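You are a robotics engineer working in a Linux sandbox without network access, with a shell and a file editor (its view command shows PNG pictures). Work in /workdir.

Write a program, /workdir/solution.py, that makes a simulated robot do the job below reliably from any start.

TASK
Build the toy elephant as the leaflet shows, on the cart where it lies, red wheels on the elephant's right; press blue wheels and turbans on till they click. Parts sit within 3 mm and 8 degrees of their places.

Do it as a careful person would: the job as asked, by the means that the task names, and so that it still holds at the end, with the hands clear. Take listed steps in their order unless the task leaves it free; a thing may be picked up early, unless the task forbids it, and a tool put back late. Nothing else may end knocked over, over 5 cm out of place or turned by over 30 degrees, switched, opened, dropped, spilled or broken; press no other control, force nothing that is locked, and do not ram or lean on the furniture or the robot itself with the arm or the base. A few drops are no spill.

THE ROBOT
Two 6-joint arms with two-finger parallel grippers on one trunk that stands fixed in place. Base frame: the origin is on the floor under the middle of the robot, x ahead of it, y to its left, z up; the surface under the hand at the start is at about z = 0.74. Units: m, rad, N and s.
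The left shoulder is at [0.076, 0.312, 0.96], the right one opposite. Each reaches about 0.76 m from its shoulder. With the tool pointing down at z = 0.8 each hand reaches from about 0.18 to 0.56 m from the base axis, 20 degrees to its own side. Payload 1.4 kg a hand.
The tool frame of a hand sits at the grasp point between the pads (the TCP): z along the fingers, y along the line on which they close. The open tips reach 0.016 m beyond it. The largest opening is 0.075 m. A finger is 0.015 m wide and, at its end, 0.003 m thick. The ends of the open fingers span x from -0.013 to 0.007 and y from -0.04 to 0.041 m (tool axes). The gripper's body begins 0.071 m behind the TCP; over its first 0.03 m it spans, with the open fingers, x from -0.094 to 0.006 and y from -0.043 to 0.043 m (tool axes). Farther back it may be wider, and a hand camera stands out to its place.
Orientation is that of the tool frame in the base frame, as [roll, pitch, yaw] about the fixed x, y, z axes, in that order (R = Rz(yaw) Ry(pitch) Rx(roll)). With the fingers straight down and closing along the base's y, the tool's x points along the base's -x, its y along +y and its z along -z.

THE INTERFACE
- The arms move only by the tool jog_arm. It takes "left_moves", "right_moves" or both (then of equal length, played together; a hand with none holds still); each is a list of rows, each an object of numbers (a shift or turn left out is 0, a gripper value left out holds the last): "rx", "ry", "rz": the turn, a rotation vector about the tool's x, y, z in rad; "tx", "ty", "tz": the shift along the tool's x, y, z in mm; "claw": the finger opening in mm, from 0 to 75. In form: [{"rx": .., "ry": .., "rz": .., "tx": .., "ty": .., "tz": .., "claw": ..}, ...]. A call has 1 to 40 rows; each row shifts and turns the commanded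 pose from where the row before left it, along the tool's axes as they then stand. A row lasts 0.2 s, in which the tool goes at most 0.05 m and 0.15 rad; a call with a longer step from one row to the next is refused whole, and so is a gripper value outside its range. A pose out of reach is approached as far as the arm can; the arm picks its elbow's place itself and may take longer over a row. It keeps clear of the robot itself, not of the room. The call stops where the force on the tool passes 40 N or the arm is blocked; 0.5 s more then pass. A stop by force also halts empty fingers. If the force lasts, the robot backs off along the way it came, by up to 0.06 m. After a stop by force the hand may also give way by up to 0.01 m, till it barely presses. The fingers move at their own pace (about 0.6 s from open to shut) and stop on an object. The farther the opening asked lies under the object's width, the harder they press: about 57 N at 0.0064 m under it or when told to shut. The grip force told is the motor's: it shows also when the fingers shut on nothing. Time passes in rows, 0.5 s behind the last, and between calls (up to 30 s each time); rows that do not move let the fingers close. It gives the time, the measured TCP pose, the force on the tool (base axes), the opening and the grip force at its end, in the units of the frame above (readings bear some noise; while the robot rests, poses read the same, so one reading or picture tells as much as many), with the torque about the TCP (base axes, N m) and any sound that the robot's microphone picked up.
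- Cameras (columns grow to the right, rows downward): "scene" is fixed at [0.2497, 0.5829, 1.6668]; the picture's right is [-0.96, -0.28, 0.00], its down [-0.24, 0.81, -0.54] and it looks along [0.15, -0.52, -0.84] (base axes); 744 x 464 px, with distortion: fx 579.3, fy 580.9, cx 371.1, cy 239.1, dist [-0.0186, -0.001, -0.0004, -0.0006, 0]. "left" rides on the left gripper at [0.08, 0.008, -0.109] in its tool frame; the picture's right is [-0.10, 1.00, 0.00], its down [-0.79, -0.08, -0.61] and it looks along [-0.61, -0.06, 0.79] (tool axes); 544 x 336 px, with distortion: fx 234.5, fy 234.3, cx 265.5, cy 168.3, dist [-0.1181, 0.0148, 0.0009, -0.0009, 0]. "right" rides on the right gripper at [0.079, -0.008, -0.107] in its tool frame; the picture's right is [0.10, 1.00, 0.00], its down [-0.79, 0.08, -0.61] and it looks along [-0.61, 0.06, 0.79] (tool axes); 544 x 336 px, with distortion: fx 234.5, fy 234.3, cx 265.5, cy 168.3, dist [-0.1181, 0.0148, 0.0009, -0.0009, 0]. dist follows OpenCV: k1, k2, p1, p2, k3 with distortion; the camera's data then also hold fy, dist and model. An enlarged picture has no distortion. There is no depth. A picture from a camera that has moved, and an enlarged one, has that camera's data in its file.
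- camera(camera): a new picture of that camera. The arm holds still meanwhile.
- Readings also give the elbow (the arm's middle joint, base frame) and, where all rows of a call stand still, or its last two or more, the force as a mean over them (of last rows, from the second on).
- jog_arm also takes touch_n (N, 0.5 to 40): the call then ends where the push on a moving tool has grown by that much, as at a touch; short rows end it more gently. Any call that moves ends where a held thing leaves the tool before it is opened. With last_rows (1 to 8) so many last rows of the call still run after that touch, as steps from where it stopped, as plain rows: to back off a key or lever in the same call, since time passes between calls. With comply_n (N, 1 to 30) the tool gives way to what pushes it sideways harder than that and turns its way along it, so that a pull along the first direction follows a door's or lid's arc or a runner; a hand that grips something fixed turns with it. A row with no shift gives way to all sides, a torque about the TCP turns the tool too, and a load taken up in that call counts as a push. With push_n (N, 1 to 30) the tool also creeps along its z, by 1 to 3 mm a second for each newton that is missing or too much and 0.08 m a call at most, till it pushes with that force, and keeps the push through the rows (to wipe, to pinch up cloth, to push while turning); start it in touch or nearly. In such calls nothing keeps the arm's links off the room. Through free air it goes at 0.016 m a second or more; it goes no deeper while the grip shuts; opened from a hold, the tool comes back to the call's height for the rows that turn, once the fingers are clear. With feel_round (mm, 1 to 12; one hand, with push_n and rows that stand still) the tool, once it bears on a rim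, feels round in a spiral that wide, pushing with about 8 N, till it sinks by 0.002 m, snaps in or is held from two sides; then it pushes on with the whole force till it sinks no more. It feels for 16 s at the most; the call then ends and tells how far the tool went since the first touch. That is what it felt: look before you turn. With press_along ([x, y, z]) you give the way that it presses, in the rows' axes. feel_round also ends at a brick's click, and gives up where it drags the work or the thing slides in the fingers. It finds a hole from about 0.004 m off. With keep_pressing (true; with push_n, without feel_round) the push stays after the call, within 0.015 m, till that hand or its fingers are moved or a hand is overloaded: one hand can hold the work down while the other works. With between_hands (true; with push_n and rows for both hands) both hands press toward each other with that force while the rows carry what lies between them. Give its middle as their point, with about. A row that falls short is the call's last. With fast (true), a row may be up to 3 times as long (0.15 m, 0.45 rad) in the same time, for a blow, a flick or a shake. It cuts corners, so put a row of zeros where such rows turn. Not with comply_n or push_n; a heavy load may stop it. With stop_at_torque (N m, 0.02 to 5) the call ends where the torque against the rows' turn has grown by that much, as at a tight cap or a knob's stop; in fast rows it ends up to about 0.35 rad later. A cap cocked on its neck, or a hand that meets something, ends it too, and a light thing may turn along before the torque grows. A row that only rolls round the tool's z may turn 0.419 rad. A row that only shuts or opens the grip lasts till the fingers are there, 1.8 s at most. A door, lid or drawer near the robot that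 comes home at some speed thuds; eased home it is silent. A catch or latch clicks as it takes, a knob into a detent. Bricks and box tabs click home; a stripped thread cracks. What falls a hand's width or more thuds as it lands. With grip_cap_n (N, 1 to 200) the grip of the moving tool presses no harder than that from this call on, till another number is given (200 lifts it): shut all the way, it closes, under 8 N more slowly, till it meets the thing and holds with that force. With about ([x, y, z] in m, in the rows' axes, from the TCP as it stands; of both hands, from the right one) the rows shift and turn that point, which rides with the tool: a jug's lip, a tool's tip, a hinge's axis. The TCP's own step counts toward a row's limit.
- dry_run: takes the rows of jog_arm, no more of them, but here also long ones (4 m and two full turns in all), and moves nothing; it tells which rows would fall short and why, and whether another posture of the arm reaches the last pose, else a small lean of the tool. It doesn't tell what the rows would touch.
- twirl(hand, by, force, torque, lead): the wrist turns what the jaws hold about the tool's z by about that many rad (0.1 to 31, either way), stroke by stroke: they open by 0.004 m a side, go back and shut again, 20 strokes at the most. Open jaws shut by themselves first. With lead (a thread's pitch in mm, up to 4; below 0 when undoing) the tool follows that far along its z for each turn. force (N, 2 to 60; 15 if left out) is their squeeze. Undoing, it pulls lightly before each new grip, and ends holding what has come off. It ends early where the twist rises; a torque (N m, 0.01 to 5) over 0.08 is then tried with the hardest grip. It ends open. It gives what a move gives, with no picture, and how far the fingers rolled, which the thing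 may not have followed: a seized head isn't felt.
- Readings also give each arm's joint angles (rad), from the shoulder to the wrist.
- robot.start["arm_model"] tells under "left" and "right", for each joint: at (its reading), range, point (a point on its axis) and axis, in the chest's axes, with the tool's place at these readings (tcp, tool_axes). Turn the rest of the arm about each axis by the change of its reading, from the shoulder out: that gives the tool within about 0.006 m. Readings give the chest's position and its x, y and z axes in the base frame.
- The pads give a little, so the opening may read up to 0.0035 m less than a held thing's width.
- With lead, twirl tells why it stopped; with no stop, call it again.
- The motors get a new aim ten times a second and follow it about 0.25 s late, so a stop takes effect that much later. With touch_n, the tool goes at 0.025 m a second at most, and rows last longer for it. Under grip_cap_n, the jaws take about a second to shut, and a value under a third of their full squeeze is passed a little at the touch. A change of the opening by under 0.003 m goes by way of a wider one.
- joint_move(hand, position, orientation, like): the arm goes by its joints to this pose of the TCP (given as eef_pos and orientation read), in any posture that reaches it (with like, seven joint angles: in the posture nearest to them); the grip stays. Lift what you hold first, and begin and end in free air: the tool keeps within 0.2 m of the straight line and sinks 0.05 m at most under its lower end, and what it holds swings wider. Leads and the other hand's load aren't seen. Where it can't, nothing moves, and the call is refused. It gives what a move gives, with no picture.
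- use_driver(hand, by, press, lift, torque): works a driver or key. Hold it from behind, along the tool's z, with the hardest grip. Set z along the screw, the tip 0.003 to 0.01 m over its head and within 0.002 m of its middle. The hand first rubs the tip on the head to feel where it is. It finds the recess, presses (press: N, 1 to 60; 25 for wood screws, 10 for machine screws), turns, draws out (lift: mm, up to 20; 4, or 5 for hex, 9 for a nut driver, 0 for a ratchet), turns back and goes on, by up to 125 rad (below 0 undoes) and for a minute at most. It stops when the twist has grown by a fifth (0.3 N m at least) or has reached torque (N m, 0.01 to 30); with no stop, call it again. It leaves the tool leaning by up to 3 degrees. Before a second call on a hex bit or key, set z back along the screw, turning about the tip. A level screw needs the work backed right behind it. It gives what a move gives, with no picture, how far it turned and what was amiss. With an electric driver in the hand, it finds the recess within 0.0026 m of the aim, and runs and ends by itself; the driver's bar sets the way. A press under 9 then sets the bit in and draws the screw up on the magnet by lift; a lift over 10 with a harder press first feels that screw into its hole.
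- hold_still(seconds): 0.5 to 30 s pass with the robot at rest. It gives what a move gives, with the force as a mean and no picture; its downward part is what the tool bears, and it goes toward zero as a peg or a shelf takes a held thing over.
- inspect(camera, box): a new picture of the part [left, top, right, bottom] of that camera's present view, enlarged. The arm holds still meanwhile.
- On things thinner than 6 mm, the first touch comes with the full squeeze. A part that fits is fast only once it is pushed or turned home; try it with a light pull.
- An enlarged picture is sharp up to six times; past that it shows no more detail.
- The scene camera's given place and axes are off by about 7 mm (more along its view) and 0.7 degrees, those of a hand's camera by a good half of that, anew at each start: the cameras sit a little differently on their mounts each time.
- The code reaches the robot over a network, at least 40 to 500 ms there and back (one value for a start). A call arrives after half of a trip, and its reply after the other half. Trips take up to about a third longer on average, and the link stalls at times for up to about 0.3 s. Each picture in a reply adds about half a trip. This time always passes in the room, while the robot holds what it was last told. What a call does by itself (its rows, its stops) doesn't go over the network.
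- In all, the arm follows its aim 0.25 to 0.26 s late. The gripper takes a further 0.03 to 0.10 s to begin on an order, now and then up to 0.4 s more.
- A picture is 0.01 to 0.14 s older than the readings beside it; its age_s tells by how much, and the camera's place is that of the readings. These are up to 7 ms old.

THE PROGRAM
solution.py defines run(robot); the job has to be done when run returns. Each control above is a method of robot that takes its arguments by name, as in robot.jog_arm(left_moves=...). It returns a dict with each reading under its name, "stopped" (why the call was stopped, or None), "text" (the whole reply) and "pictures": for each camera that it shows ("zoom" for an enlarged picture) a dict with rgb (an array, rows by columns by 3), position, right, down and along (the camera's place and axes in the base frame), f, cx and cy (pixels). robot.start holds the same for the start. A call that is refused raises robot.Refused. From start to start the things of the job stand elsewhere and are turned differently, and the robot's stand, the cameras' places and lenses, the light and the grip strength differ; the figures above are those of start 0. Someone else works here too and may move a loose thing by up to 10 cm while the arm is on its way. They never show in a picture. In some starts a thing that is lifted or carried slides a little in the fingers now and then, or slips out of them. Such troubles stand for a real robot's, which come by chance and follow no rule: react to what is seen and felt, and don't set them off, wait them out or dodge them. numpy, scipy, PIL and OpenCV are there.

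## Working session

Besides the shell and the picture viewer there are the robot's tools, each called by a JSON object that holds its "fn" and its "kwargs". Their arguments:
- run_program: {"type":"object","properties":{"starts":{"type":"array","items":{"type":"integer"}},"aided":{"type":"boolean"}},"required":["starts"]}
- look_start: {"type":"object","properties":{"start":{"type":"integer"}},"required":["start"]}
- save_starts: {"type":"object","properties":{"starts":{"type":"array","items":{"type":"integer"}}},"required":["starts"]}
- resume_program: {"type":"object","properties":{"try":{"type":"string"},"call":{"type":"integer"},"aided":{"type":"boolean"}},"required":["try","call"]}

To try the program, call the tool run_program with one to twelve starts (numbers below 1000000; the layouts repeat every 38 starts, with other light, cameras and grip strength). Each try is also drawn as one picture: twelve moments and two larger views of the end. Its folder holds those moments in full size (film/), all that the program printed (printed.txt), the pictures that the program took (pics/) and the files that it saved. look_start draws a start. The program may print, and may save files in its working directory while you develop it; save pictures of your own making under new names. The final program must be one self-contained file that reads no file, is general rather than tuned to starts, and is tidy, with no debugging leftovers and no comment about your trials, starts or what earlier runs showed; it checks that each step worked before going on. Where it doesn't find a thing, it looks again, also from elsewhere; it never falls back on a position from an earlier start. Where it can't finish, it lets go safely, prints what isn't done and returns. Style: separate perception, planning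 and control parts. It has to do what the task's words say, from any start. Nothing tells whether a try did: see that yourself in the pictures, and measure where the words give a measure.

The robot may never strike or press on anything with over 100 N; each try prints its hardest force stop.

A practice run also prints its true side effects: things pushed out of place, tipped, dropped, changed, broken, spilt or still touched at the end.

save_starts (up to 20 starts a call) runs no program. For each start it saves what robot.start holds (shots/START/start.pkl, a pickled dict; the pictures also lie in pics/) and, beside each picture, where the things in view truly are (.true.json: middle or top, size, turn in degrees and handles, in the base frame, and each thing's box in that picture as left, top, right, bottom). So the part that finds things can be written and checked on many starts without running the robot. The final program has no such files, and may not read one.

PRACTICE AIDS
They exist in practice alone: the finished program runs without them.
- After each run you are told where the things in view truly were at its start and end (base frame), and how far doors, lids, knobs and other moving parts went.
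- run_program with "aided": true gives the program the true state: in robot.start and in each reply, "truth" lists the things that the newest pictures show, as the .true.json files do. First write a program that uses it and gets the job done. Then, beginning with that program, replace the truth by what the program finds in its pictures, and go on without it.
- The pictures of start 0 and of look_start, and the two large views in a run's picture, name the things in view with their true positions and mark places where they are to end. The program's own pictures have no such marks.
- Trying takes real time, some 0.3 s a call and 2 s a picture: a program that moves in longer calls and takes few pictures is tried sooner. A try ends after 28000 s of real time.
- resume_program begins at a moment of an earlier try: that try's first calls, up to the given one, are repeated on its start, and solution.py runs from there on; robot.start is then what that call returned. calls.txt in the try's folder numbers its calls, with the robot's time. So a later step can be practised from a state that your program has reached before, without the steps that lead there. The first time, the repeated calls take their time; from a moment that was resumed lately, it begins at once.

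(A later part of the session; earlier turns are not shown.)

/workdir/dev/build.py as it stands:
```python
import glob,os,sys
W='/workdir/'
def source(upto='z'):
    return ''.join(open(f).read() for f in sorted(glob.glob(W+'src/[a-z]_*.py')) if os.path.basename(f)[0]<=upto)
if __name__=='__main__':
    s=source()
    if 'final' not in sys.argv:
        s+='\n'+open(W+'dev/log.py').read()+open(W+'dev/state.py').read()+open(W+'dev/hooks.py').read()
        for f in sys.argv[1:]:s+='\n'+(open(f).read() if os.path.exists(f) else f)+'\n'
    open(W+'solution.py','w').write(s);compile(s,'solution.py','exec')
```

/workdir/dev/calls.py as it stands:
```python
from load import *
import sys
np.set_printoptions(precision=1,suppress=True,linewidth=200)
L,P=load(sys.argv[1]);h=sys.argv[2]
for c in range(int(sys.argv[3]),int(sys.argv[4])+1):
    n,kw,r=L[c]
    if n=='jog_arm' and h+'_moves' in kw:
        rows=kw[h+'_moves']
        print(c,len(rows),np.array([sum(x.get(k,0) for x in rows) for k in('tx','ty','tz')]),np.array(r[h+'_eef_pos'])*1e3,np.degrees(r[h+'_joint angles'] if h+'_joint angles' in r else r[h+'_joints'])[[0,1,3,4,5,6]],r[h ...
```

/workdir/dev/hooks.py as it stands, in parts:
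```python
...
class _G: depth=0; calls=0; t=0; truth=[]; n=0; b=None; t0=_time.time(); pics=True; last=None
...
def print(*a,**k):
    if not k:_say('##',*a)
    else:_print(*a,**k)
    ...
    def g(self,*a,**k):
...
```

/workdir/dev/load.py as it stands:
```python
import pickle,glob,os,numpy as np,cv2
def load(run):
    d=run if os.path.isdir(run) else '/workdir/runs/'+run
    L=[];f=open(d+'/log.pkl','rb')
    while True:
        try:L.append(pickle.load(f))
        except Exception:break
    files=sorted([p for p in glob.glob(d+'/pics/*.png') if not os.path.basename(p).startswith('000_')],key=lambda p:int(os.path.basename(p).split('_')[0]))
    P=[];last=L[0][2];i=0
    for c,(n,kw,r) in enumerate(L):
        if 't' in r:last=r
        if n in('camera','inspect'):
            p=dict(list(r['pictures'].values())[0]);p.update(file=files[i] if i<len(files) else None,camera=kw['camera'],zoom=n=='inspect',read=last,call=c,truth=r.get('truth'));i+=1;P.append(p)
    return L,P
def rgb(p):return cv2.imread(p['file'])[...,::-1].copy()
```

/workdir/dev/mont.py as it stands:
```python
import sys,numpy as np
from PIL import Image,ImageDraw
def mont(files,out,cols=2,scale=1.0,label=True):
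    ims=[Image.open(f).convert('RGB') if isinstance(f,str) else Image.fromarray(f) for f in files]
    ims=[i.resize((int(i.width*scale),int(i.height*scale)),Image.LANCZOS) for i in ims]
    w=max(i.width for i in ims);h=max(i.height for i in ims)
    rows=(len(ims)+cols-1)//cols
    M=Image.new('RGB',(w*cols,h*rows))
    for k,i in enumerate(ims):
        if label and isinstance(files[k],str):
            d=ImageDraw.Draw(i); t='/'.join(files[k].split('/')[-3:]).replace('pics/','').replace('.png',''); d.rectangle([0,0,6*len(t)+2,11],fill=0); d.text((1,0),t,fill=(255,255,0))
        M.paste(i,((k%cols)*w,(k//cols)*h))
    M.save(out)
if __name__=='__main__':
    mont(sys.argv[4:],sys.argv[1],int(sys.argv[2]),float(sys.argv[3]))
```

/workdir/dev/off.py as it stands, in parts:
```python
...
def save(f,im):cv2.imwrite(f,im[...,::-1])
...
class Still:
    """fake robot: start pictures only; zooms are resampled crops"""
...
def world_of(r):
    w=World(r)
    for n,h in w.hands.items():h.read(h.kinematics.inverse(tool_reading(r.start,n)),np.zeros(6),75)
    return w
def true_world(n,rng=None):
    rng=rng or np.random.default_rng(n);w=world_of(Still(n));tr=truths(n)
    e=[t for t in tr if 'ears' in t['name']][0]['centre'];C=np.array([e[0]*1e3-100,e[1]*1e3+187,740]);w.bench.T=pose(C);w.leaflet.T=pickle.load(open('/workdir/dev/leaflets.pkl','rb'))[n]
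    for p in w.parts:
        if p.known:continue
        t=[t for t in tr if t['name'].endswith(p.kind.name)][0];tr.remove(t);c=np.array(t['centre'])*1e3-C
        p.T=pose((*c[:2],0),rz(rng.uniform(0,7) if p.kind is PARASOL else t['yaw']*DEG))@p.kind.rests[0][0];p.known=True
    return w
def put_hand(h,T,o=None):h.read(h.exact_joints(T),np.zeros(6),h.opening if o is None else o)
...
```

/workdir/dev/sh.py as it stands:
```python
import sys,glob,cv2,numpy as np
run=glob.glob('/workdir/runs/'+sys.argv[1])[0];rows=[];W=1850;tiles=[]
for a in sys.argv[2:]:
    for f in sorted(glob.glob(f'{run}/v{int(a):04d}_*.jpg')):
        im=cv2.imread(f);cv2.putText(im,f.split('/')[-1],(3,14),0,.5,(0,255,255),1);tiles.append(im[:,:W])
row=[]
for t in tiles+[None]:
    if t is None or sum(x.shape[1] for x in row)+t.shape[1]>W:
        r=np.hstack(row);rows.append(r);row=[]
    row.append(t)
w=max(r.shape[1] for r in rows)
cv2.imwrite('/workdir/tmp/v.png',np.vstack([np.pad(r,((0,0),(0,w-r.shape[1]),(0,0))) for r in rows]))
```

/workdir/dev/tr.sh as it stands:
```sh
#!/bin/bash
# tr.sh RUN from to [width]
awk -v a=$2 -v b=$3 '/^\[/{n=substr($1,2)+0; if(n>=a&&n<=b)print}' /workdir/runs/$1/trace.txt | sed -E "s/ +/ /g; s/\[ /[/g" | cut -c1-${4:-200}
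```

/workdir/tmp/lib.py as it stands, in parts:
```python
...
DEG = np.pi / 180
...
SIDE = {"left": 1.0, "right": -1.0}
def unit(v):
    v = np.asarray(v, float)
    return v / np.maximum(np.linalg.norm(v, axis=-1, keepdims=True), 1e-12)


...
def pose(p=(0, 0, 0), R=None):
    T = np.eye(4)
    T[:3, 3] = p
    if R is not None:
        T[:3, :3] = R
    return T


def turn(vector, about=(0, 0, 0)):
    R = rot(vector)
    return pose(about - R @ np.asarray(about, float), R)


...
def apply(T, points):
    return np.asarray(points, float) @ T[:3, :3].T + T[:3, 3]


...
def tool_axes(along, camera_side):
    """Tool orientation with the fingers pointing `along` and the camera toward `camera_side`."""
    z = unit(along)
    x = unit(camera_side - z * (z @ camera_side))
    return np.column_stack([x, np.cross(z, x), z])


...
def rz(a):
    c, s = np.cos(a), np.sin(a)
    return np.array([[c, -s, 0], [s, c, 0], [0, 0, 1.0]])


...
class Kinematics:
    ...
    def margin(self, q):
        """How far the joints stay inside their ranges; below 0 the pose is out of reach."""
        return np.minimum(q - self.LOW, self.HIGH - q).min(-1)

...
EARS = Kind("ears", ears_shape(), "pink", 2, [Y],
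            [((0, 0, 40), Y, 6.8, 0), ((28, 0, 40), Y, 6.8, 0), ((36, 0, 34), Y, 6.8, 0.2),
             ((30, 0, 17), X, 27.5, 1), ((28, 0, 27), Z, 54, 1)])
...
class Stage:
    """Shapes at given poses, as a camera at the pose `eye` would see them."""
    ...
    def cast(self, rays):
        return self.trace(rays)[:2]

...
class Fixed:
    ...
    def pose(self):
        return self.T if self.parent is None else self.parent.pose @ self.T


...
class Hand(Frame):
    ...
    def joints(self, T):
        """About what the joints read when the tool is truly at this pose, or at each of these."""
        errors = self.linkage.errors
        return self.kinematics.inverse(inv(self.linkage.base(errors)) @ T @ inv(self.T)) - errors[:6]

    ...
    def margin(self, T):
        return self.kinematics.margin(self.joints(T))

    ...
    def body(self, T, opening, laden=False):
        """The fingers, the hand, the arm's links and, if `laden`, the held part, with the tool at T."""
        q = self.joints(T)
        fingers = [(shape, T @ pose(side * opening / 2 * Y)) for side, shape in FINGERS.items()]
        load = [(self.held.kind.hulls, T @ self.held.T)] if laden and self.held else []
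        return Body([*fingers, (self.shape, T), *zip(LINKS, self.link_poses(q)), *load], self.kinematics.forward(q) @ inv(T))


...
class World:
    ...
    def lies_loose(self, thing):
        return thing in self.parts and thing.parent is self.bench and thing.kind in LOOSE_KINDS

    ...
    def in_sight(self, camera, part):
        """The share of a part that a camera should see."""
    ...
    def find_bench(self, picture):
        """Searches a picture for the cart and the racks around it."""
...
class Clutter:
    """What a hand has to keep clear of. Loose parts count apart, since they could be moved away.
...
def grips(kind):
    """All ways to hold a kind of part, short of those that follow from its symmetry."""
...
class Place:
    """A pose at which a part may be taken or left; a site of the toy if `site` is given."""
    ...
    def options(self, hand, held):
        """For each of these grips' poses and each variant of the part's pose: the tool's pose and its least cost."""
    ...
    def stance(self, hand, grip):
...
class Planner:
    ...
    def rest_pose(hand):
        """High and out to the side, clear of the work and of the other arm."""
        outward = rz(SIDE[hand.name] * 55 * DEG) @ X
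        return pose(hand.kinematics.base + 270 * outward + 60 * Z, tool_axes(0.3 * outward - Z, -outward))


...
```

View /workdir/tmp/v.png

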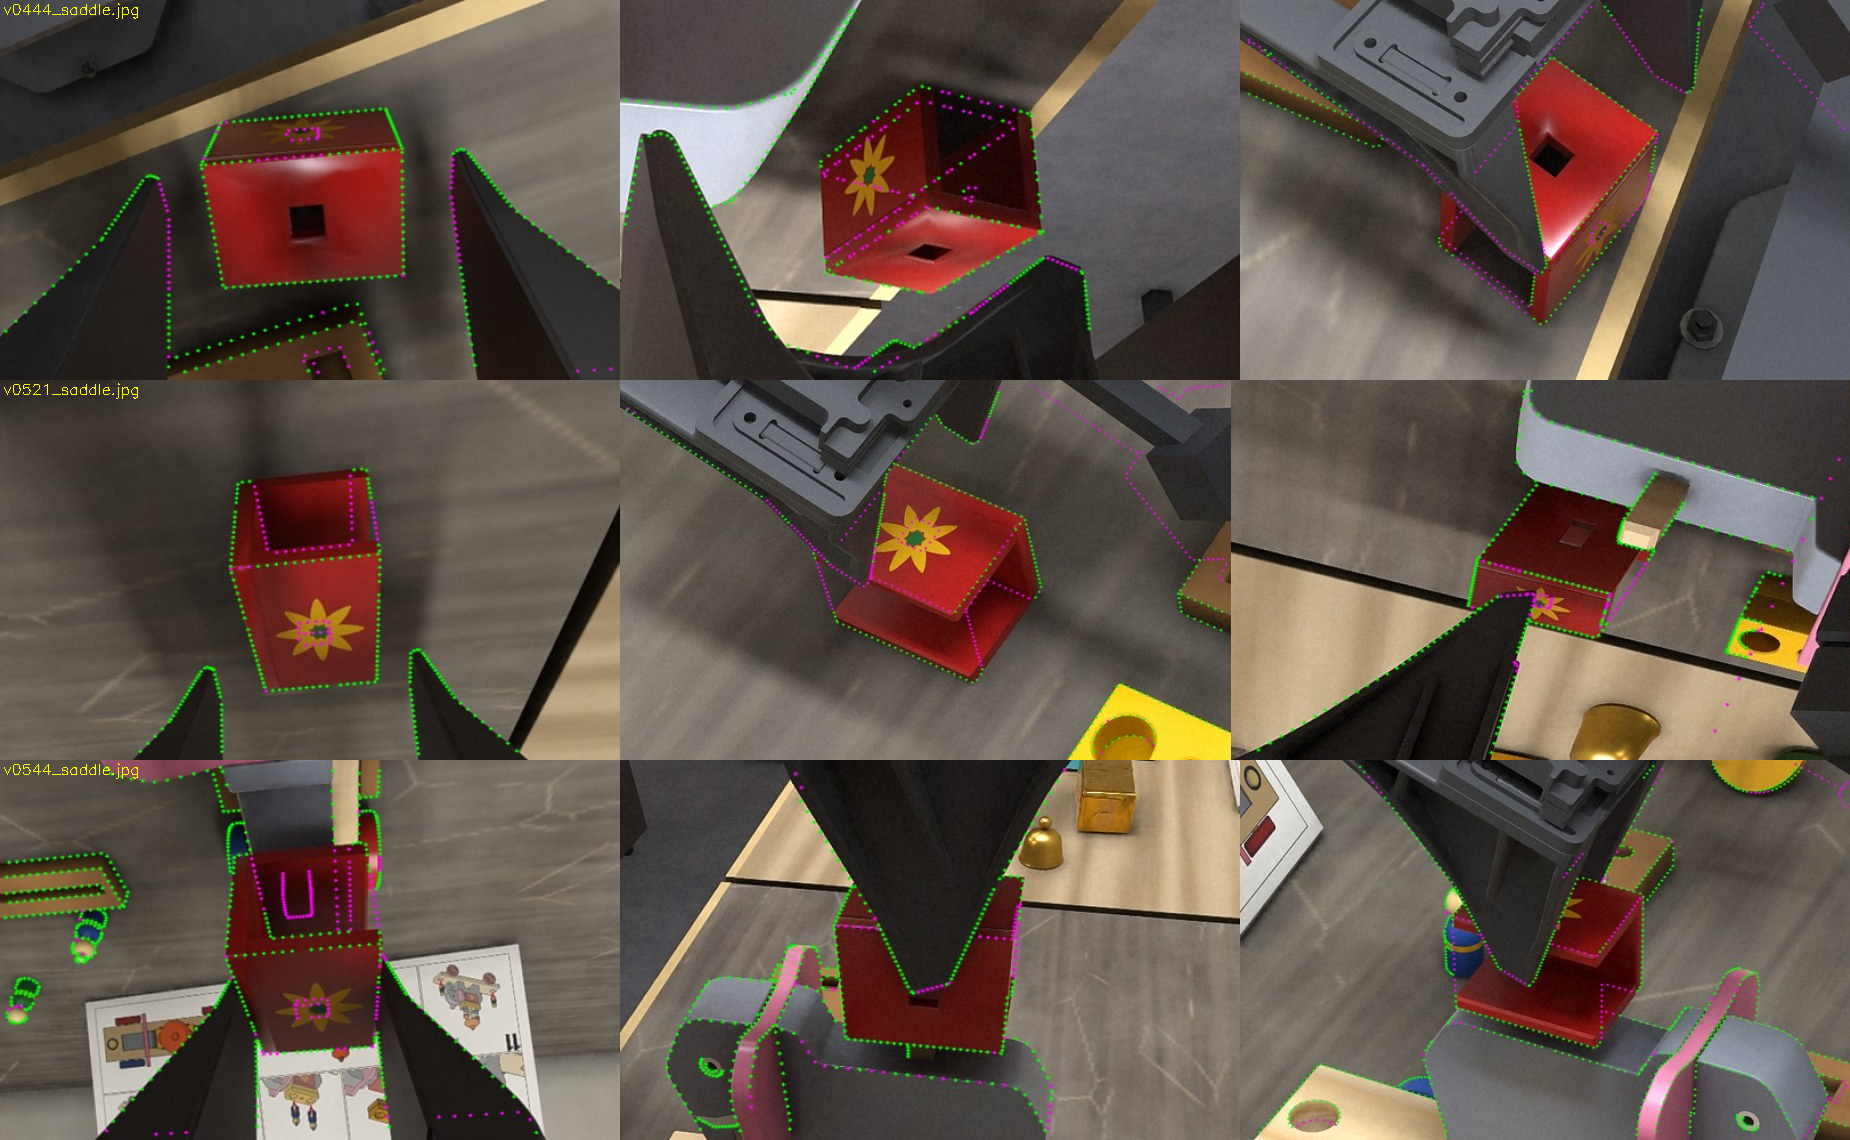

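```bash
cd /workdir && grep -n 'find -> saddle\|follow -> .* False\|observe' runs/026_start57/trace.txt | cut -c1-170 | head -50; python dev/sh.py 026_start57 4 470
```

```text
1:[4]  observe -> scene 0.46x93 cart
4:[10]  find -> saddle True scene [-1.4 -5.6 -0.2] [230.6 331.4 759.8] up1.00
11:[12]  observe -> left 0.78x453 cart[-7.7 -0.8  0.4]
22:[24]  observe -> left 0.71x549 cart[-7.2 -0.2  0.4]
29:[35]  observe -> right 0.81x710 cart[-1.7  0.8  0.6]
35:[41]  observe -> right 0.83x578 cart[-0.8  0.5  0.6]
61:[95]  follow -> saddle False s0.27x160 / s0.23x160 err[ 2.8 -9.7  0.4] sd[0.36, 0.64, 0.1]
62:[98]  find -> saddle True scene [-2.4 -0.6  0.3] [229.6 336.4 760.3] up0.00
232:[470]  follow -> rider False s0.43x131 / s0.46x131 err[ 0.3  2.3 -0.5] sd[0.07, 0.08, 0.06]
235:[475]  observe -> left 0.80x521 cart[-0.9  1.8  0.5]
238:[477]  observe -> left 0.70x376 cart[-0.9  1.8  0.5]
241:[480]  observe -> left 0.79x536 cart[-0.9  1.8  0.5]
244:[482]  observe -> left 0.72x221 cart[-0.9  1.8  0.5]
247:[485]  observe -> right 0.73x718 cart[-0.9  1.8  0.5]
250:[487]  observe -> right 0.78x572 cart[-0.9  1.7  0.5]
285:[575]   follow -> axle False  err[-1.   1.5  0.7] sd[0.6, 1.0, 0.6]
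319:[631]   follow -> axle False  err[-1.1  1.8  1. ] sd[0.6, 1.0, 0.6]
353:[687]   follow -> axle False  err[-0.9  1.8  1. ] sd[0.6, 1.0, 0.6]
```

View /workdir/tmp/v.png

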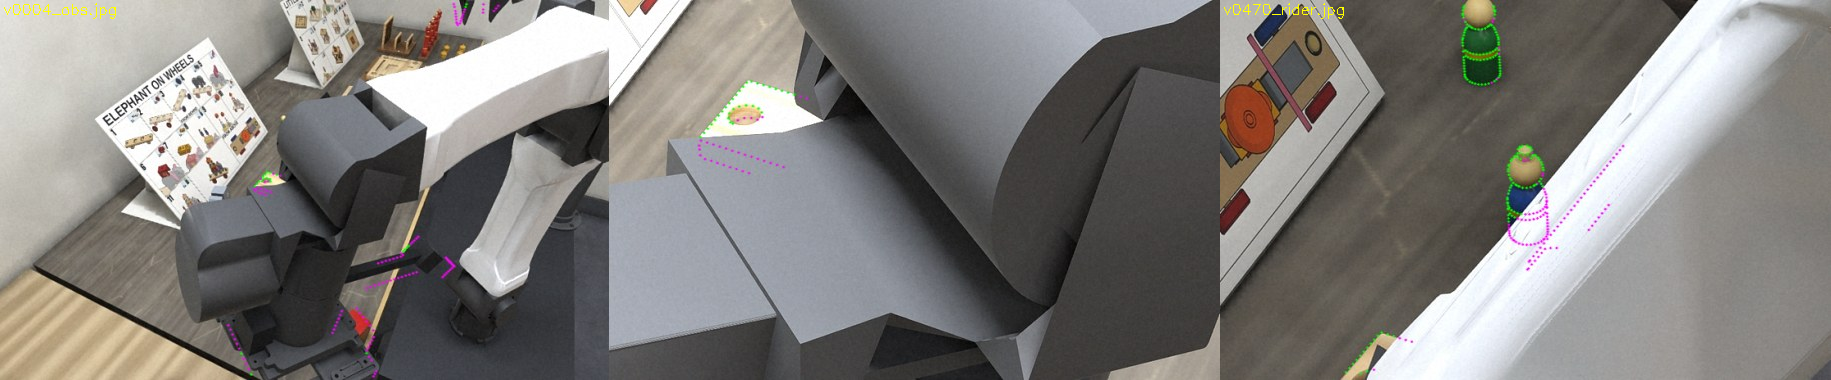

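{"fn": "save_starts", "kwargs": {"starts": [38,39,40,41,42,43,44,45,46,47,48,49,50,51,52,53,54,55,56,57]}}

```text
shots/38: start.pkl, pics/000_scene.true.json, pics/000_right.true.json, pics/000_left.true.json
shots/39: start.pkl, pics/000_scene.true.json, pics/000_right.true.json, pics/000_left.true.json
shots/40: start.pkl, pics/000_scene.true.json, pics/000_right.true.json, pics/000_left.true.json
shots/41: start.pkl, pics/000_scene.true.json, pics/000_right.true.json, pics/000_left.true.json
shots/42: start.pkl, pics/000_scene.true.json, pics/000_right.true.json, pics/000_left.true.json
shots/43: start.pkl, pics/000_scene.true.json, pics/000_right.true.json, pics/000_left.true.json
shots/44: start.pkl, pics/000_scene.true.json, pics/000_right.true.json, pics/000_left.true.json
shots/45: start.pkl, pics/000_scene.true.json, pics/000_right.true.json, pics/000_left.true.json
shots/46: start.pkl, pics/000_scene.true.json, pics/000_right.true.json, pics/000_left.true.json
shots/47: start.pkl, pics/000_scene.true.json, pics/000_right.true.json, pics/000_left.true.json
shots/48: start.pkl, pics/000_scene.true.json, pics/000_right.true.json, pics/000_left.true.json
shots/49: start.pkl, pics/000_scene.true.json, pics/000_right.true.json, pics/000_left.true.json
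shots/50: start.pkl, pics/000_scene.true.json, pics/000_right.true.json, pics/000_left.true.json
shots/51: start.pkl, pics/000_scene.true.json, pics/000_right.true.json, pics/000_left.true.json
shots/52: start.pkl, pics/000_scene.true.json, pics/000_right.true.json, pics/000_left.true.json
shots/53: start.pkl, pics/000_scene.true.json, pics/000_right.true.json, pics/000_left.true.json
shots/54: start.pkl, pics/000_scene.true.json, pics/000_right.true.json, pics/000_left.true.json
shots/55: start.pkl, pics/000_scene.true.json, pics/000_right.true.json, pics/000_left.true.json
shots/56: start.pkl, pics/000_scene.true.json, pics/000_right.true.json, pics/000_left.true.json
shots/57: start.pkl, pics/000_scene.true.json, pics/000_right.true.json, pics/000_left.true.json
```

{"fn": "save_starts", "kwargs": {"starts": [76,77,78,79,80,81,82,83,84,85,86,87,88,89,90,91,92,93,94,95]}}

```text
shots/76: start.pkl, pics/000_scene.true.json, pics/000_right.true.json, pics/000_left.true.json
shots/77: start.pkl, pics/000_scene.true.json, pics/000_right.true.json, pics/000_left.true.json
shots/78: start.pkl, pics/000_scene.true.json, pics/000_right.true.json, pics/000_left.true.json
shots/79: start.pkl, pics/000_scene.true.json, pics/000_right.true.json, pics/000_left.true.json
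shots/80: start.pkl, pics/000_scene.true.json, pics/000_right.true.json, pics/000_left.true.json
shots/81: start.pkl, pics/000_scene.true.json, pics/000_right.true.json, pics/000_left.true.json
shots/82: start.pkl, pics/000_scene.true.json, pics/000_right.true.json, pics/000_left.true.json
shots/83: start.pkl, pics/000_scene.true.json, pics/000_right.true.json, pics/000_left.true.json
shots/84: start.pkl, pics/000_scene.true.json, pics/000_right.true.json, pics/000_left.true.json
shots/85: start.pkl, pics/000_scene.true.json, pics/000_right.true.json, pics/000_left.true.json
shots/86: start.pkl, pics/000_scene.true.json, pics/000_right.true.json, pics/000_left.true.json
shots/87: start.pkl, pics/000_scene.true.json, pics/000_right.true.json, pics/000_left.true.json
shots/88: start.pkl, pics/000_scene.true.json, pics/000_right.true.json, pics/000_left.true.json
shots/89: start.pkl, pics/000_scene.true.json, pics/000_right.true.json, pics/000_left.true.json
shots/90: start.pkl, pics/000_scene.true.json, pics/000_right.true.json, pics/000_left.true.json
shots/91: start.pkl, pics/000_scene.true.json, pics/000_right.true.json, pics/000_left.true.json
shots/92: start.pkl, pics/000_scene.true.json, pics/000_right.true.json, pics/000_left.true.json
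shots/93: start.pkl, pics/000_scene.true.json, pics/000_right.true.json, pics/000_left.true.json
shots/94: start.pkl, pics/000_scene.true.json, pics/000_right.true.json, pics/000_left.true.json
shots/95: start.pkl, pics/000_scene.true.json, pics/000_right.true.json, pics/000_left.true.json
```

```bash
cd /workdir/dev && cat > t49.py <<'E'
from off import *
ims=[]
for n in list(range(20))+list(range(38,58))+list(range(76,96)):
    r=Still(n);w=world_of(r);t=time.time()
    ok=w.find_bench(w.scene.first) if n>=38 else None
    tw=true_world(n%38);tw.scene.T=w.scene.T
    def vis():return np.mean([tw.in_sight(tw.scene,p) for p in (tw.cart,*tw.parts)])
    a=vis()
    for h in tw.hands.values():put_hand(h,Planner.rest_pose(h))
    print(n,w.scene.T[:3,3].round(),ok,(w.bench.T-tw.bench.T)[:3,3].round() if ok else '',f'start {a:.2f} rest {vis():.2f}',[np.round(h.pose[:3,3]) for h in w.hands.values()] if n%10==0 else '')
    if n>=38:
        im=cv2.resize(np.asarray(r.start['pictures']['scene']['rgb']),(248,155),interpolation=cv2.INTER_AREA);cv2.putText(im,str(n),(3,15),0,.5,(255,255,0));ims.append(im)
save('/workdir/tmp/v.png',np.vstack([np.hstack(ims[i:i+8]) for i in range(0,40,8)]))
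E
python t49.py
```

```text
0 [ 250.  583. 1667.] None  start 0.79 rest 0.89 [array([248., 480., 993.]), array([ 272., -443.,  994.])]
1 [  39.  332. 2124.] None  start 0.93 rest 0.97 
2 [ 187.  727. 1489.] None  start 0.83 rest 0.73 
3 [ 224. 1050. 1572.] None  start 0.91 rest 0.56 
4 [ 272. -586. 1516.] None  start 0.86 rest 0.88 
5 [  20.  979. 1764.] None  start 0.77 rest 0.49 
6 [  23.   72. 1791.] None  start 0.97 rest 0.97 
7 [ 209.  549. 1553.] None  start 0.70 rest 0.91 
8 [  68. -907. 1518.] None  start 0.75 rest 0.21 
9 [ 166. -109. 1847.] None  start 0.67 rest 0.97 
10 [ 146.  863. 1397.] None  start 0.95 rest 0.41 [array([ 285.,  167., 1031.]), array([267., -48., 995.])]
11 [  50.  704. 1385.] None  start 0.88 rest 0.38 
12 [ 173.  720. 1374.] None  start 0.95 rest 0.11 
13 [ 108.  881. 1150.] None  start 0.92 rest 0.80 
14 [  60. -621. 1422.] None  start 0.76 rest 0.16 
15 [-106. -385. 1692.] None  start 0.81 rest 0.88 
16 [  30. 1130. 1606.] None  start 0.90 rest 0.50 
17 [ 112.  493. 1684.] None  start 0.87 rest 0.97 
18 [ 140. -295. 1809.] None  start 0.67 rest 0.96 
19 [ 191.  125. 1782.] None  start 0.76 rest 0.97 
38 [ 226.  813. 1414.] True [ 1.  4. -0.] start 0.28 rest 0.54 
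39 [ 226.  776. 1428.] True [1. 4. 0.] start 0.95 rest 0.68 
40 [ 196.  221. 1811.] True [10. -3. -0.] start 0.84 rest 0.98 [array([300., 144., 996.]), array([ 284., -174.,  996.])]
41 [  86. -653. 1533.] True [-8. 10. -0.] start 0.67 rest 0.41 
42 [  -8. 1113. 1620.] True [-2. -1.  0.] start 0.95 rest 0.46 
43 [ 162.  813. 1462.] True [ 2.  0. -0.] start 0.89 rest 0.37 
44 [  55. -385. 2101.] True [11. -2. -0.] start 0.97 rest 0.97 
45 [ 250.  688. 1411.] True [-4. -5. -0.] start 0.80 rest 0.78 
46 [  45.  883. 1234.] True [-2. -3.  0.] start 0.81 rest 0.61 
47 [  73.  702. 1475.] True [ 2. -5. -0.] start 0.81 rest 0.12 
48 [  -7.  793. 1435.] True [-1. -2. -0.] start 0.97 rest 0.58 
49 [ 200.  735. 1519.] True [ 3. 11. -0.] start 0.84 rest 0.73 
50 [ 200.   57. 1810.] True [4. 3. 0.] start 0.66 rest 0.97 [array([261.,  79., 995.]), array([ 251., -469., 1030.])]
51 [  92.  695. 1512.] True [  3. -10.  -0.] start 0.74 rest 0.36 
52 [ 338.  621. 1662.] True [-11.  -0.  -0.] start 0.83 rest 0.96 
53 [ -21.  834. 1467.] True [ 4. -7. -0.] start 0.79 rest 0.58 
54 [  18.  813. 1435.] True [ 5. -7. -0.] start 0.89 rest 0.62 
55 [ 281.  741. 1505.] True [ 7.  3. -0.] start 0.48 rest 0.90 
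56 [  71.  247. 2155.] True [ 4. -5.  0.] start 0.61 rest 0.97 
57 [ 137.  694. 1418.] True [-6.  3.  0.] start 0.87 rest 0.10 
76 [  95. -669. 1817.] True [-9.  0. -0.] start 0.75 rest 0.89 
77 [  31. -694. 1944.] True [-1. -1.  0.] start 0.72 rest 0.89 
78 [ 153.  234. 1793.] True [ 8. -4. -0.] start 0.83 rest 0.96 
79 [ 218.  903. 1771.] True [12. -2. -0.] start 0.68 rest 0.86 
80 [  41. 1078. 1714.] True [-13.  -9.  -0.] start 0.91 rest 0.54 [array([294., 157., 995.]), array([ 306., -128.,  995.])]
81 [-134. -677. 1979.] True [-13.  -9.  -0.] start 0.66 rest 0.72 
82 [ 149.  729. 1433.] True [-3. -5. -0.] start 0.19 rest 0.23 
83 [ 244.  707. 1353.] True [ 2.  4. -0.] start 0.82 rest 0.55 
84 [ 119.  661. 1581.] True [ 0. 10. -0.] start 0.65 rest 0.59 
85 [ 103.  682. 1500.] True [ 3. -4. -0.] start 0.77 rest 0.26 
86 [ -62.  788. 1372.] True [ 2. -4.  0.] start 0.90 rest 0.71 
87 [ 174. -699. 1427.] True [-7.  1. -0.] start 0.15 rest 0.37 
88 [ 280. -737. 1358.] True [-4.  3.  0.] start 0.82 rest 0.69 
89 [ 264.  776. 1502.] True [-7. -8. -0.] start 0.90 rest 0.97 
90 [ 106. -544. 1659.] True [ 6. -4. -0.] start 0.58 rest 0.95 [array([269., 449., 994.]), array([ 250., -471., 1025.])]
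91 [ 236.  913. 1450.] True [ 8.  6. -0.] start 0.78 rest 0.66 
92 [  93.  933. 1858.] True [-1. -7. -0.] start 0.76 rest 0.64 
93 [  -7.  933. 1693.] True [-3. -6. -0.] start 0.22 rest 0.35 
94 [ 107. 1019. 1637.] True [ 4. -3. -0.] start 0.76 rest 0.27 
95 [ 121. -915. 1696.] True [ 2. -5. -0.] start 0.74 rest 0.62 
```

View /workdir/tmp/v.png

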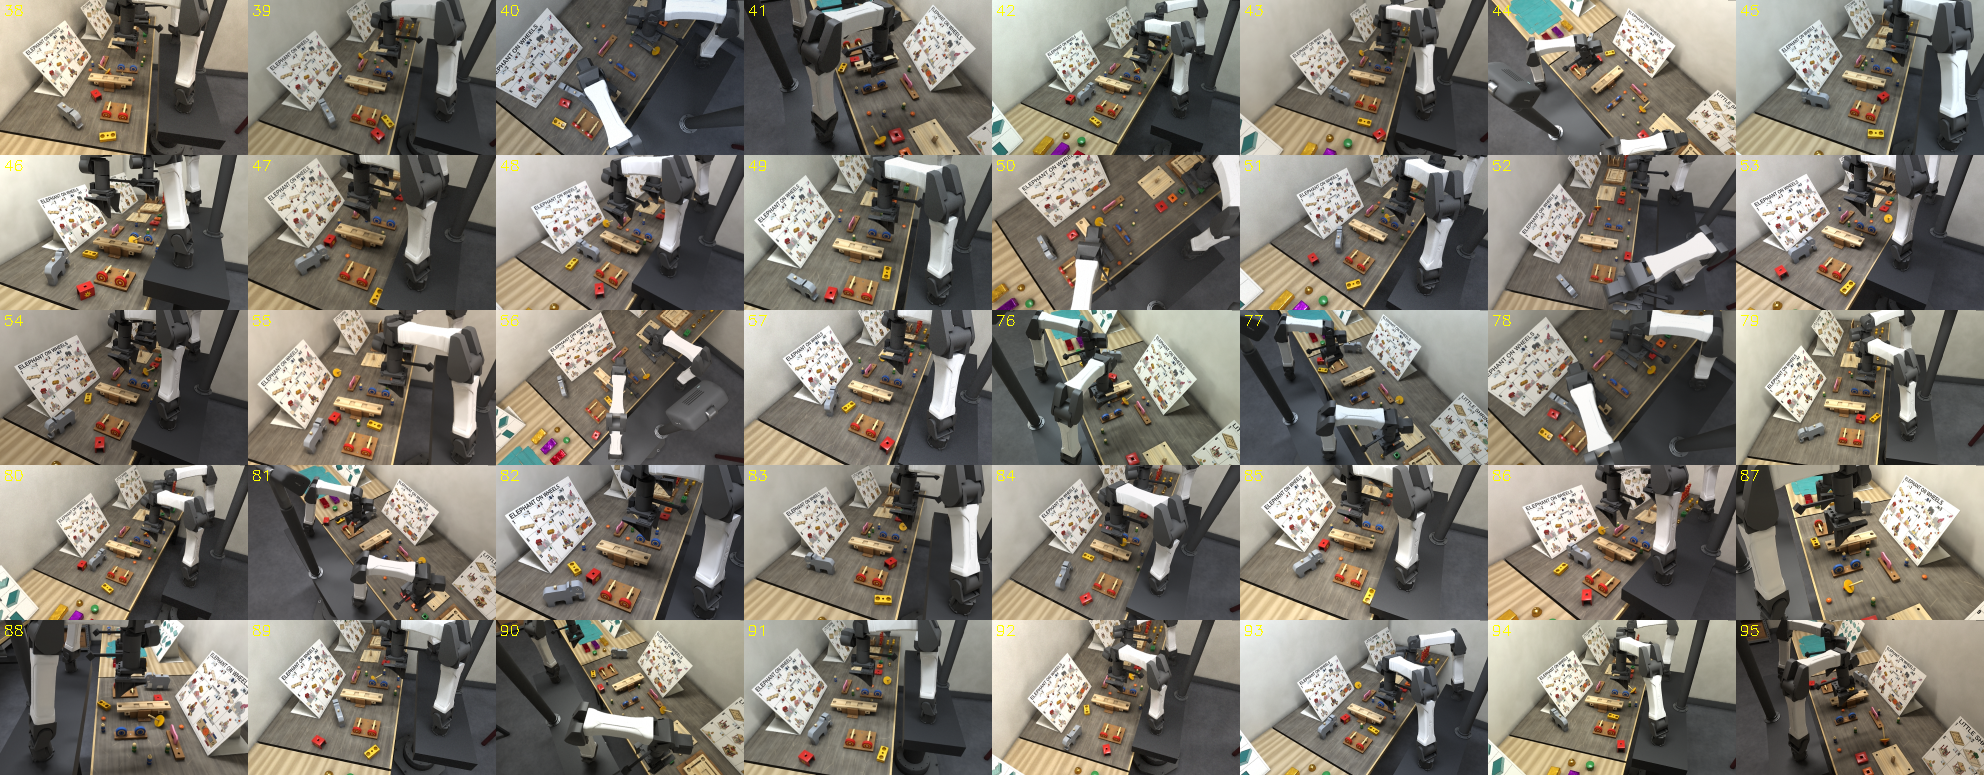

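```bash
cd /workdir/dev && cat > t49.py <<'E'
from off import *
C=[(a,r,z) for a in (10,35,55,75,90,105,120) for r,z in ((270,60),(200,20))]
print(C);A=[]
for n in list(range(20))+list(range(38,58))+list(range(76,96)):
    r=Still(n);w=world_of(r)
    tw=true_world(n%38);tw.scene.T=w.scene.T;eye=w.scene.T
    pts=np.array(list(product(np.arange(230,660,60),np.arange(-350,500,50),(760,))),float);rays=unit(pts-eye[:3,3])
    h=tw.hands['left' if eye[1,3]>0 else 'right'];row=[]
    for a,rr,z in C:
        out=rz(SIDE[h.name]*a*DEG)@X;T=pose(h.kinematics.base+rr*out+z*Z,tool_axes(0.3*out-Z,-out))
        row.append(np.mean(Stage(None,eye,h.body(T,75)).cast(rays)[0]>=0))
        if n==0:print(np.degrees(h.joints(T)).round(),round(h.margin(T),2))
    A.append(row)
    if n%3==0:print(n,eye[:3,3].round(),(100*np.array(row)).round().astype(int))
A=np.array(A);print(A.mean(0),A.max(0))
for k in (8,10,12,14):print(k,A[:,:k].min(1).mean(),A[:,:k].min(1).max(),A[:,2:k].min(1).mean(),A[:,2:k].min(1).max())
E
python t49.py
```

```text
[(10, 270, 60), (10, 200, 20), (35, 270, 60), (35, 200, 20), (55, 270, 60), (55, 200, 20), (75, 270, 60), (75, 200, 20), (90, 270, 60), (90, 200, 20), (105, 270, 60), (105, 200, 20), (120, 270, 60), (120, 200, 20)]
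[-10.  -5. 100.  68.  90.   0.] 0.34
[-10. -21. 122.  63.  90.   0.] 0.43
[-35.  -5. 100.  68.  91.   0.] 0.34
[-35. -21. 122.  63.  91.   0.] 0.43
[-54.  -5. 100.  68.  91.   0.] 0.34
[-54. -21. 122.  63.  91.   0.] 0.43
[-74.  -5. 100.  68.  91.   0.] 0.34
[-74. -22. 122.  63.  91.   1.] 0.43
[-89.  -6. 100.  68.  91.   0.] 0.34
[-89. -22. 122.  63.  91.   1.] 0.43
[-104.   -6.  100.   68.   91.    0.] 0.34
[-104.  -22.  122.   63.   91.    1.] 0.43
[-119.   -6.  100.   69.   91.    0.] 0.34
[-119.  -22.  122.   63.   91.    0.] 0.43
0 [ 250.  583. 1667.] [26 16 19  9  1  1  0  0  0  0  0  0  0  0]
3 [ 224. 1050. 1572.] [21 23 35 24 21  7  0  0  0  0  0  0  0  0]
6 [  23.   72. 1791.] [5 5 0 0 0 0 0 0 0 0 0 1 0 2]
9 [ 166. -109. 1847.] [0 1 0 0 0 0 0 0 0 0 0 0 0 0]
12 [ 173.  720. 1374.] [32 36 51 58 76 28  2  0  0  0  0  0  0  0]
15 [-106. -385. 1692.] [30 24 22 18 18 15 15 15 14 18 12 18 13 20]
18 [ 140. -295. 1809.] [9 7 0 0 0 0 0 0 0 0 0 0 0 0]
39 [ 227.  778. 1433.] [28 33 60 31 30  7  0  0  0  0  0  0  0  0]
42 [  -8. 1116. 1628.] [19 25 31 35 46 32 32 18  4  1  0  0  0  0]
45 [ 252.  685. 1400.] [38 37 66 27 18  3  0  0  0  0  0  0  0  0]
48 [  -4.  789. 1423.] [16 30 22 41 49 62 77 50 37 16  1  1  1  2]
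51 [  91.  697. 1512.] [46 49 68 47 60 29 15  6  0  0  0  0  0  1]
54 [  20.  808. 1425.] [17 29 26 44 53 56 71 38 19  9  0  0  0  1]
57 [ 139.  697. 1424.] [29 43 61 52 79 34 10  0  0  0  0  0  0  0]
78 [ 152.  235. 1788.] [15 12  1  2  0  0  0  0  0  0  0  0  0  0]
81 [-132. -674. 1973.] [31 24 29 20 21 15 13 11 10  9  6  8  4  7]
84 [ 116.  664. 1580.] [56 37 51 28 28 15  3  0  0  0  0  0  0  0]
87 [ 175. -694. 1422.] [43 53 79 50 61 18  0  0  0  0  0  0  0  0]
90 [ 106. -541. 1656.] [35 24 21 13  6  4  0  0  0  0  0  0  0  0]
93 [  -7.  935. 1689.] [38 40 56 38 47 32 28 16  5  1  1  1  1  3]
[0.28 0.26 0.35 0.27 0.3  0.18 0.13 0.07 0.04 0.02 0.01 0.01 0.   0.01] [0.62 0.6  0.79 0.79 0.82 0.68 0.85 0.65 0.82 0.47 0.15 0.18 0.13 0.2 ]
8 0.03958333333333333 0.23529411764705882 0.0480392156862745 0.2647058823529412
10 0.015196078431372547 0.16176470588235295 0.01629901960784314 0.22058823529411764
12 0.005392156862745097 0.125 0.005392156862745097 0.125
14 0.004411764705882353 0.125 0.004411764705882353 0.125
```

```bash
cd /workdir && dev/tr.sh 026_start14 360 475 220 | grep -v 'inspect\|follow -> \(axle\|elephant\)\|observe'; cd dev; python calls.py 026_start14 right 372 394 ears | cut -c1-220
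```

```text
[362] follow -> parasol True r0.84x139 s0.89x140 / r0.87x138 s0.89x140 err[5.3 -0.4 0.4] sd[0.22, 0.21, 0.31] inhand[-41.9 0. -17. ][0.87, 0.0, 0.494] w6.6
[362] set_down <right c0.0 z[0.16, -0.0, -0.99] x[-1. -0. -0.2] at[468.3 -222.9 785. ] o26> .
[369] follow -> parasol True r0.81x160 s0.87x159 / r0.82x160 s0.88x159 err[5.8 -0.9 1.3] sd[0.15, 0.16, 0.07]
[369] ADVANCE ears t=502 real=773 cpu=80
[370] next_carry ears None .
[370] next_carry -> <ears 6.9 to ears>
[370] take ears <right c5.9 z[0.2, 0.77, -0.61] x[0.2 -0.6 -0.7] at[637. -144.1 790.5] o25 askew>
[376] follow -> ears True r0.75x56 l0.82x89 s0.66x27 r0.79x49 / r0.77x54 l0.82x89 s0.70x26 r0.79x47 err[6.2 -0.8 1.3] sd[0.13, 0.17, 0.06]
[387] follow -> ears True r0.73x32 l0.81x81 / r0.77x33 l0.80x80 err[6.1 -0.9 1.3] sd[0.23, 0.29, 0.06]
[393] ## Setback at the ears: the ears is stuck
[397] route -> right [0. 0. 18.] [-0. -0. -0.]
[400] view -> left True [-134.9 -112.8 177.5]
[402] view -> left True [-32.1 170.1 176.3]
[405] ADVANCE ears t=566 real=847 cpu=87
[406] next_carry ears None .
[406] next_carry -> <ears 3.7 to ears>
[406] take ears <right c2.6 z[0.2, 0.74, -0.64] x[0.3 -0.7 -0.7] at[634.3 -153.2 784.3] o25 askew>
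[411] follow -> ears True r0.12x47 s0.47x36 r0.24x45 / r0.35x54 s0.12x22 r0.54x47 / s0.21x30 r0.21x60 r0.32x53 err[9.9 -5.5 5.3] sd[0.38, 2.84, 0.25]
[411] ## Setback at the ears: the ears isn't where it was
[417] view -> left True [-133.2 -112.4 176.8]
[419] view -> left True [-32.4 171.7 176.7]
[422] ADVANCE ears t=608 real=894 cpu=93
[423] next_carry ears None .
[423] next_carry -> <ears 3.1 to ears>
[423] take ears <right c2.0 z[0.2, 0.72, -0.66] x[0.1 -0.7 -0.7] at[638.2 -154.9 783.6] o25>
[429] follow -> ears True r0.46x50 l0.34x44 s0.16x26 r0.60x46 / r0.46x41 l0.39x53 s0.22x25 r0.52x39 / l0.35x47 r0.48x49 s0.16x33 r0.60x46 / s0.57x31 r0.06x58 l0.09x35 r0.11x53 err[9.9 -1.5 4.6] sd[0.26, 0.54, 0.19]
[438] follow -> ears False r0.23x40 l0.41x41 / r0.10x47 l0.53x50 / l0.31x35 r0.19x45 err[9.9 -1.5 4.6] sd[0.26, 0.54, 0.19]
[438] ## Setback at the ears: the ears isn't where it was
[444] view -> left True [-133. -113.8 178.3]
[446] view -> left True [-30. 171.1 175.7]
[449] ADVANCE ears t=663 real=960 cpu=100
[451] follow -> ears False err[5.9 1.3 1.3] sd[1.0, 1.0, 0.05]
[452] find -> ears False scene up1.00
[453] view -> left True [-105. -35.9 308.7]
[455] find -> ears False left up-0.00
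[456] view -> left True [20.5 109.9 312.4]
[457] find -> ears False left up-0.00
[458] view -> left True [-86.4 73.5 311.3]
[459] find -> ears False left up-0.00
[461] view -> left True [-107.2 -40.8 309.5]
[462] find -> ears False left up-0.00
[464] view -> right True [-110.7 -0.8 311.4]
[465] find -> ears False right up-0.00
[466] view -> right True [55.1 -95.8 310.9]
[469] find -> ears False right up-0.00
[470] view -> right True [-104.6 -41.6 311. ]
[471] find -> ears False right up-0.00
[472] view -> right True [-86.1 -70.3 311.6]
[473] find -> ears False right up-0.00
[474] next_carry ears None .
[474] next_carry -> None
[474] ## Setback at the ears: no way to do it was found
[475] ## Stopped, since no way to do it was found. Not done: ears, saddle, seat, rear rider, front rider, rear turban, front turban, parasol, rear guard, front guard.
[475] END robot time 736.8 cpu 105
372 25 [-110.3  -51.9   76.4] [ 621.5 -139.7  817.2] [  6.7  61.7  56.8  37.7  42.5 -79. ] [-1.3, 0.2, 0.1] 0.0248 [([0.633, -0.107, 0.77], -90.0, 0)]
377 1 [ 2.6  1.5 -1.7] [ 621.8 -141.9  816.6] [  6.5  61.8  56.9  37.7  42.4 -78.8] [-1.8, 0.7, -0.2] 0.0248 [([0.633, -0.107, 0.77], -90.0, 0)]
378 4 [10.4 -1.8  9.6] [ 625.1 -141.9  803.5] [  6.4  64.2  55.1  37.3  42.4 -79. ] [-8.5, -0.1, 0.9] 0.0248 [([0.633, -0.107, 0.77], -90.0, 0)]
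379 4 [13.7 -0.8 11.6] [ 632.  -141.7  784.7] [  6.4  68.5  51.   37.4  42.3 -79. ] [-10.1, 1.2, 1.7] 0.0248 [([0.633, -0.107, 0.77], -90.0, 0)]
380 1 [-4.1 -1.8 -3.6] [ 630.8 -141.3  785.5] [  6.4  68.1  51.5  37.4  42.3 -79.1] [9.2, 1.1, -1.7] 0.0248 [([0.633, -0.107, 0.77], -90.0, 0)]
381 1 [ 1.3 -0.2  0.3] [ 631.2 -143.2  785.1] [  6.2  68.   51.9  36.9  42.3 -79.2] [6.6, -0.3, -1.6] 0.0248 [([0.633, -0.107, 0.77], -90.0, 0)]
382 1 [1.1 1.9 2.4] [ 630.7 -142.8  784.8] [  6.3  68.   51.9  37.1  42.3 -79.2] [3.6, 0.3, -0.9] 0.0248 [([0.633, -0.107, 0.77], -90.0, 0)]
383 1 [-2.8 -2.6 -1.9] [ 633.9 -142.8  790. ] [  6.2  68.2  50.4  38.1  42.3 -79.2] [-6.0, 1.3, -0.8] 0.0248 [([0.633, -0.107, 0.77], -90.0, 0)]
384 1 [-0.7  1.2  0. ] [ 633.3 -141.9  789.2] [  6.3  68.1  50.7  37.9  42.3 -79.2] [2.5, 0.5, -1.0] 0.0248 [([0.633, -0.107, 0.77], -90.0, 0)]
385 1 [1.6 1.2 0.9] [ 631.2 -141.9  786.2] [  6.4  68.1  51.4  37.5  42.3 -79.2] [1.2, 0.0, -0.5] 0.0248 [([0.633, -0.107, 0.77], -90.0, 0)]
388 2 [0 0 0] [ 626.6 -141.8  785. ] [  6.3  67.8  52.1  37.5  41.9 -77.2] [9.3, 0.0, 0.0] 0.008 [([0.629, -0.107, 0.771], -90.0, 10)]
389 9 [-21.5  -3.  -17.4] [ 626.  -142.9  786.9] [  6.4  67.3  52.4  37.7  42.6 -76.1] [6.2, 2.1, -5.0] 0.0073 [([0.629, -0.107, 0.772], -90.0, 11)]
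390 6 [-13.7  -3.9 -11. ] [ 625.3 -143.1  789.6] [  6.8  67.4  50.9  40.1  44.2 -76.9] [8.6, 2.9, -8.9] 0.0066 [([0.628, -0.107, 0.773], -90.0, 13)]
391 7 [-14.2  -4.9 -13.3] [ 624.1 -142.7  793.3] [  7.   67.8  48.4  43.5  45.1 -78. ] [8.0, 3.9, -10.9] 0.0063 [([0.628, -0.107, 0.775], -90.0, 14)]
392 3 [44.2 17.5 37.2] [ 623.2 -142.1  792.1] [  7.1  67.9  48.5  43.5  45.2 -78.1] [-1.6, 0.0, 0.2] 0.0063 [([0.627, -0.107, 0.776], -90.0, 14)]
393 2 [0 0 0] [ 623.  -142.2  792.6] [  7.1  68.   48.3  43.8  45.2 -78.2] [-2.7, 0.6, 0.0] 0.0245 [([0.632, -0.108, 0.771], -90.0, 2)]
394 2 [0.1 1.3 0.7] [ 621.7 -140.9  790.7] [  7.3  67.8  48.9  43.4  45.2 -78.2] [7.2, 0.1, -0.2] 0.0245 [([0.631, -0.108, 0.771], -90.0, 4)]
```

```bash
cd /workdir && grep -h 'take ears' runs/02[356]_start{4,14,1,7,13,51}/trace.txt 2>/dev/null | cut -c1-150; cd dev; cat > t50.py <<'E'
from off import *
w=true_world(14)
for p in w.parts:
    if w.lies_loose(p):p.known=False
e=[p for p in w.parts if p.kind is EARS][0];h=w.hands['right'];G=grips(EARS);held=np.array([g.T for g in G])
for bx in (483,533,583):
  for by in (-20,30,80,130,180):
    w.bench.T=pose((bx,by,740));row=[]
    for tilt in (0,3,6,9,12,18):
        pl=Place(EARS,e.pose,Clutter(w,[e]));best=(np.inf,)
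        for s in (1,-1):
            pl.variants=turn(s*tilt*DEG*pl.T[:3,0],apply(pl.T,40*Z))@pl.T@EARS.symmetries;pl.stances={}
            c=pl.options(h,held)[1].min(1)
            for i in np.argsort(c):
                if c[i]>=best[0]:break
                st=pl.stance(h,G[i])
                if st.cost<best[0]:best=(st.cost,h.joints(st.tool)[2]/DEG)
        row.append('/'.join(f'{v:.1f}' for v in best))
    print(bx,by,row)
E
python t50.py
```

```text
[362] take ears <right c4.2 z[0.14, 0.77, -0.63] x[ 0.2 -0.6 -0.8] at[635.2 -92.8 788. ] o25 askew>
[441] take ears <right c5.1 z[0.24, 0.64, -0.73] x[ 0.2 -0.8 -0.6] at[ 639.2 -146.7  783.5] o25 askew>
[370] take ears <right c5.9 z[0.2, 0.77, -0.61] x[ 0.2 -0.6 -0.7] at[ 637.  -144.1  790.5] o25 askew>
[406] take ears <right c2.6 z[0.2, 0.74, -0.64] x[ 0.3 -0.7 -0.7] at[ 634.3 -153.2  784.3] o25 askew>
[423] take ears <right c2.0 z[0.2, 0.72, -0.66] x[ 0.1 -0.7 -0.7] at[ 638.2 -154.9  783.6] o25>
[286] take ears <right c1.0 z[-0.01, 0.87, -0.5] x[ 0.  -0.5 -0.9] at[582.1 -94.  789.4] o25>
[294] take ears <right c1.0 z[-0.01, 0.87, -0.5] x[ 0.  -0.5 -0.9] at[582.6 -93.4 789.4] o25>
[305] take ears <right c0.1 z[0.0, 0.35, -0.94] x[ 0.  -0.9 -0.3] at[ 582.4 -244.7  784.8] o25>
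[299] take ears <right c1.3 z[0.0, 0.35, -0.94] x[ 0.  -0.9 -0.3] at[ 582.8 -244.1  784.7] o25>
[342] take ears <right c1.1 z[0.0, 0.64, -0.76] x[ 0.  -0.8 -0.6] at[ 577.  -151.9  783.5] o25>
[368] take ears <right c1.1 z[0.01, 0.64, -0.77] x[ 0.  -0.8 -0.6] at[ 577.6 -151.7  783.6] o25>
483 -20 ['2.5/40.0', '1.0/48.6', '0.4/55.9', '0.1/62.9', '0.1/68.0', '0.2/71.9']
483 30 ['1.9/45.2', '1.0/49.3', '0.4/55.7', '0.1/62.6', '0.1/67.4', '0.2/69.6']
483 80 ['1.6/50.4', '1.0/49.4', '0.4/55.6', '0.2/62.4', '0.1/66.7', '0.2/74.4']
483 130 ['1.5/50.5', '1.0/50.3', '0.5/55.5', '0.3/59.3', '0.2/65.4', '0.3/67.6']
483 180 ['1.5/50.4', '1.1/56.6', '0.8/54.6', '0.6/57.7', '0.5/63.3', '0.4/67.2']
533 -20 ['inf', 'inf', 'inf', 'inf', '3.4/39.1', '0.5/57.1']
533 30 ['inf', 'inf', 'inf', 'inf', '3.1/40.1', '0.6/55.8']
533 80 ['inf', 'inf', 'inf', 'inf', '2.7/41.7', '0.7/53.5']
533 130 ['inf', 'inf', 'inf', 'inf', '2.8/41.6', '1.1/53.1']
533 180 ['inf', 'inf', 'inf', 'inf', '3.1/39.7', '1.4/53.8']
583 -20 ['inf', 'inf', 'inf', 'inf', 'inf', 'inf']
583 30 ['inf', 'inf', 'inf', 'inf', 'inf', 'inf']
583 80 ['inf', 'inf', 'inf', 'inf', 'inf', 'inf']
583 130 ['inf', 'inf', 'inf', 'inf', 'inf', 'inf']
583 180 ['inf', 'inf', 'inf', 'inf', 'inf', 'inf']
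```

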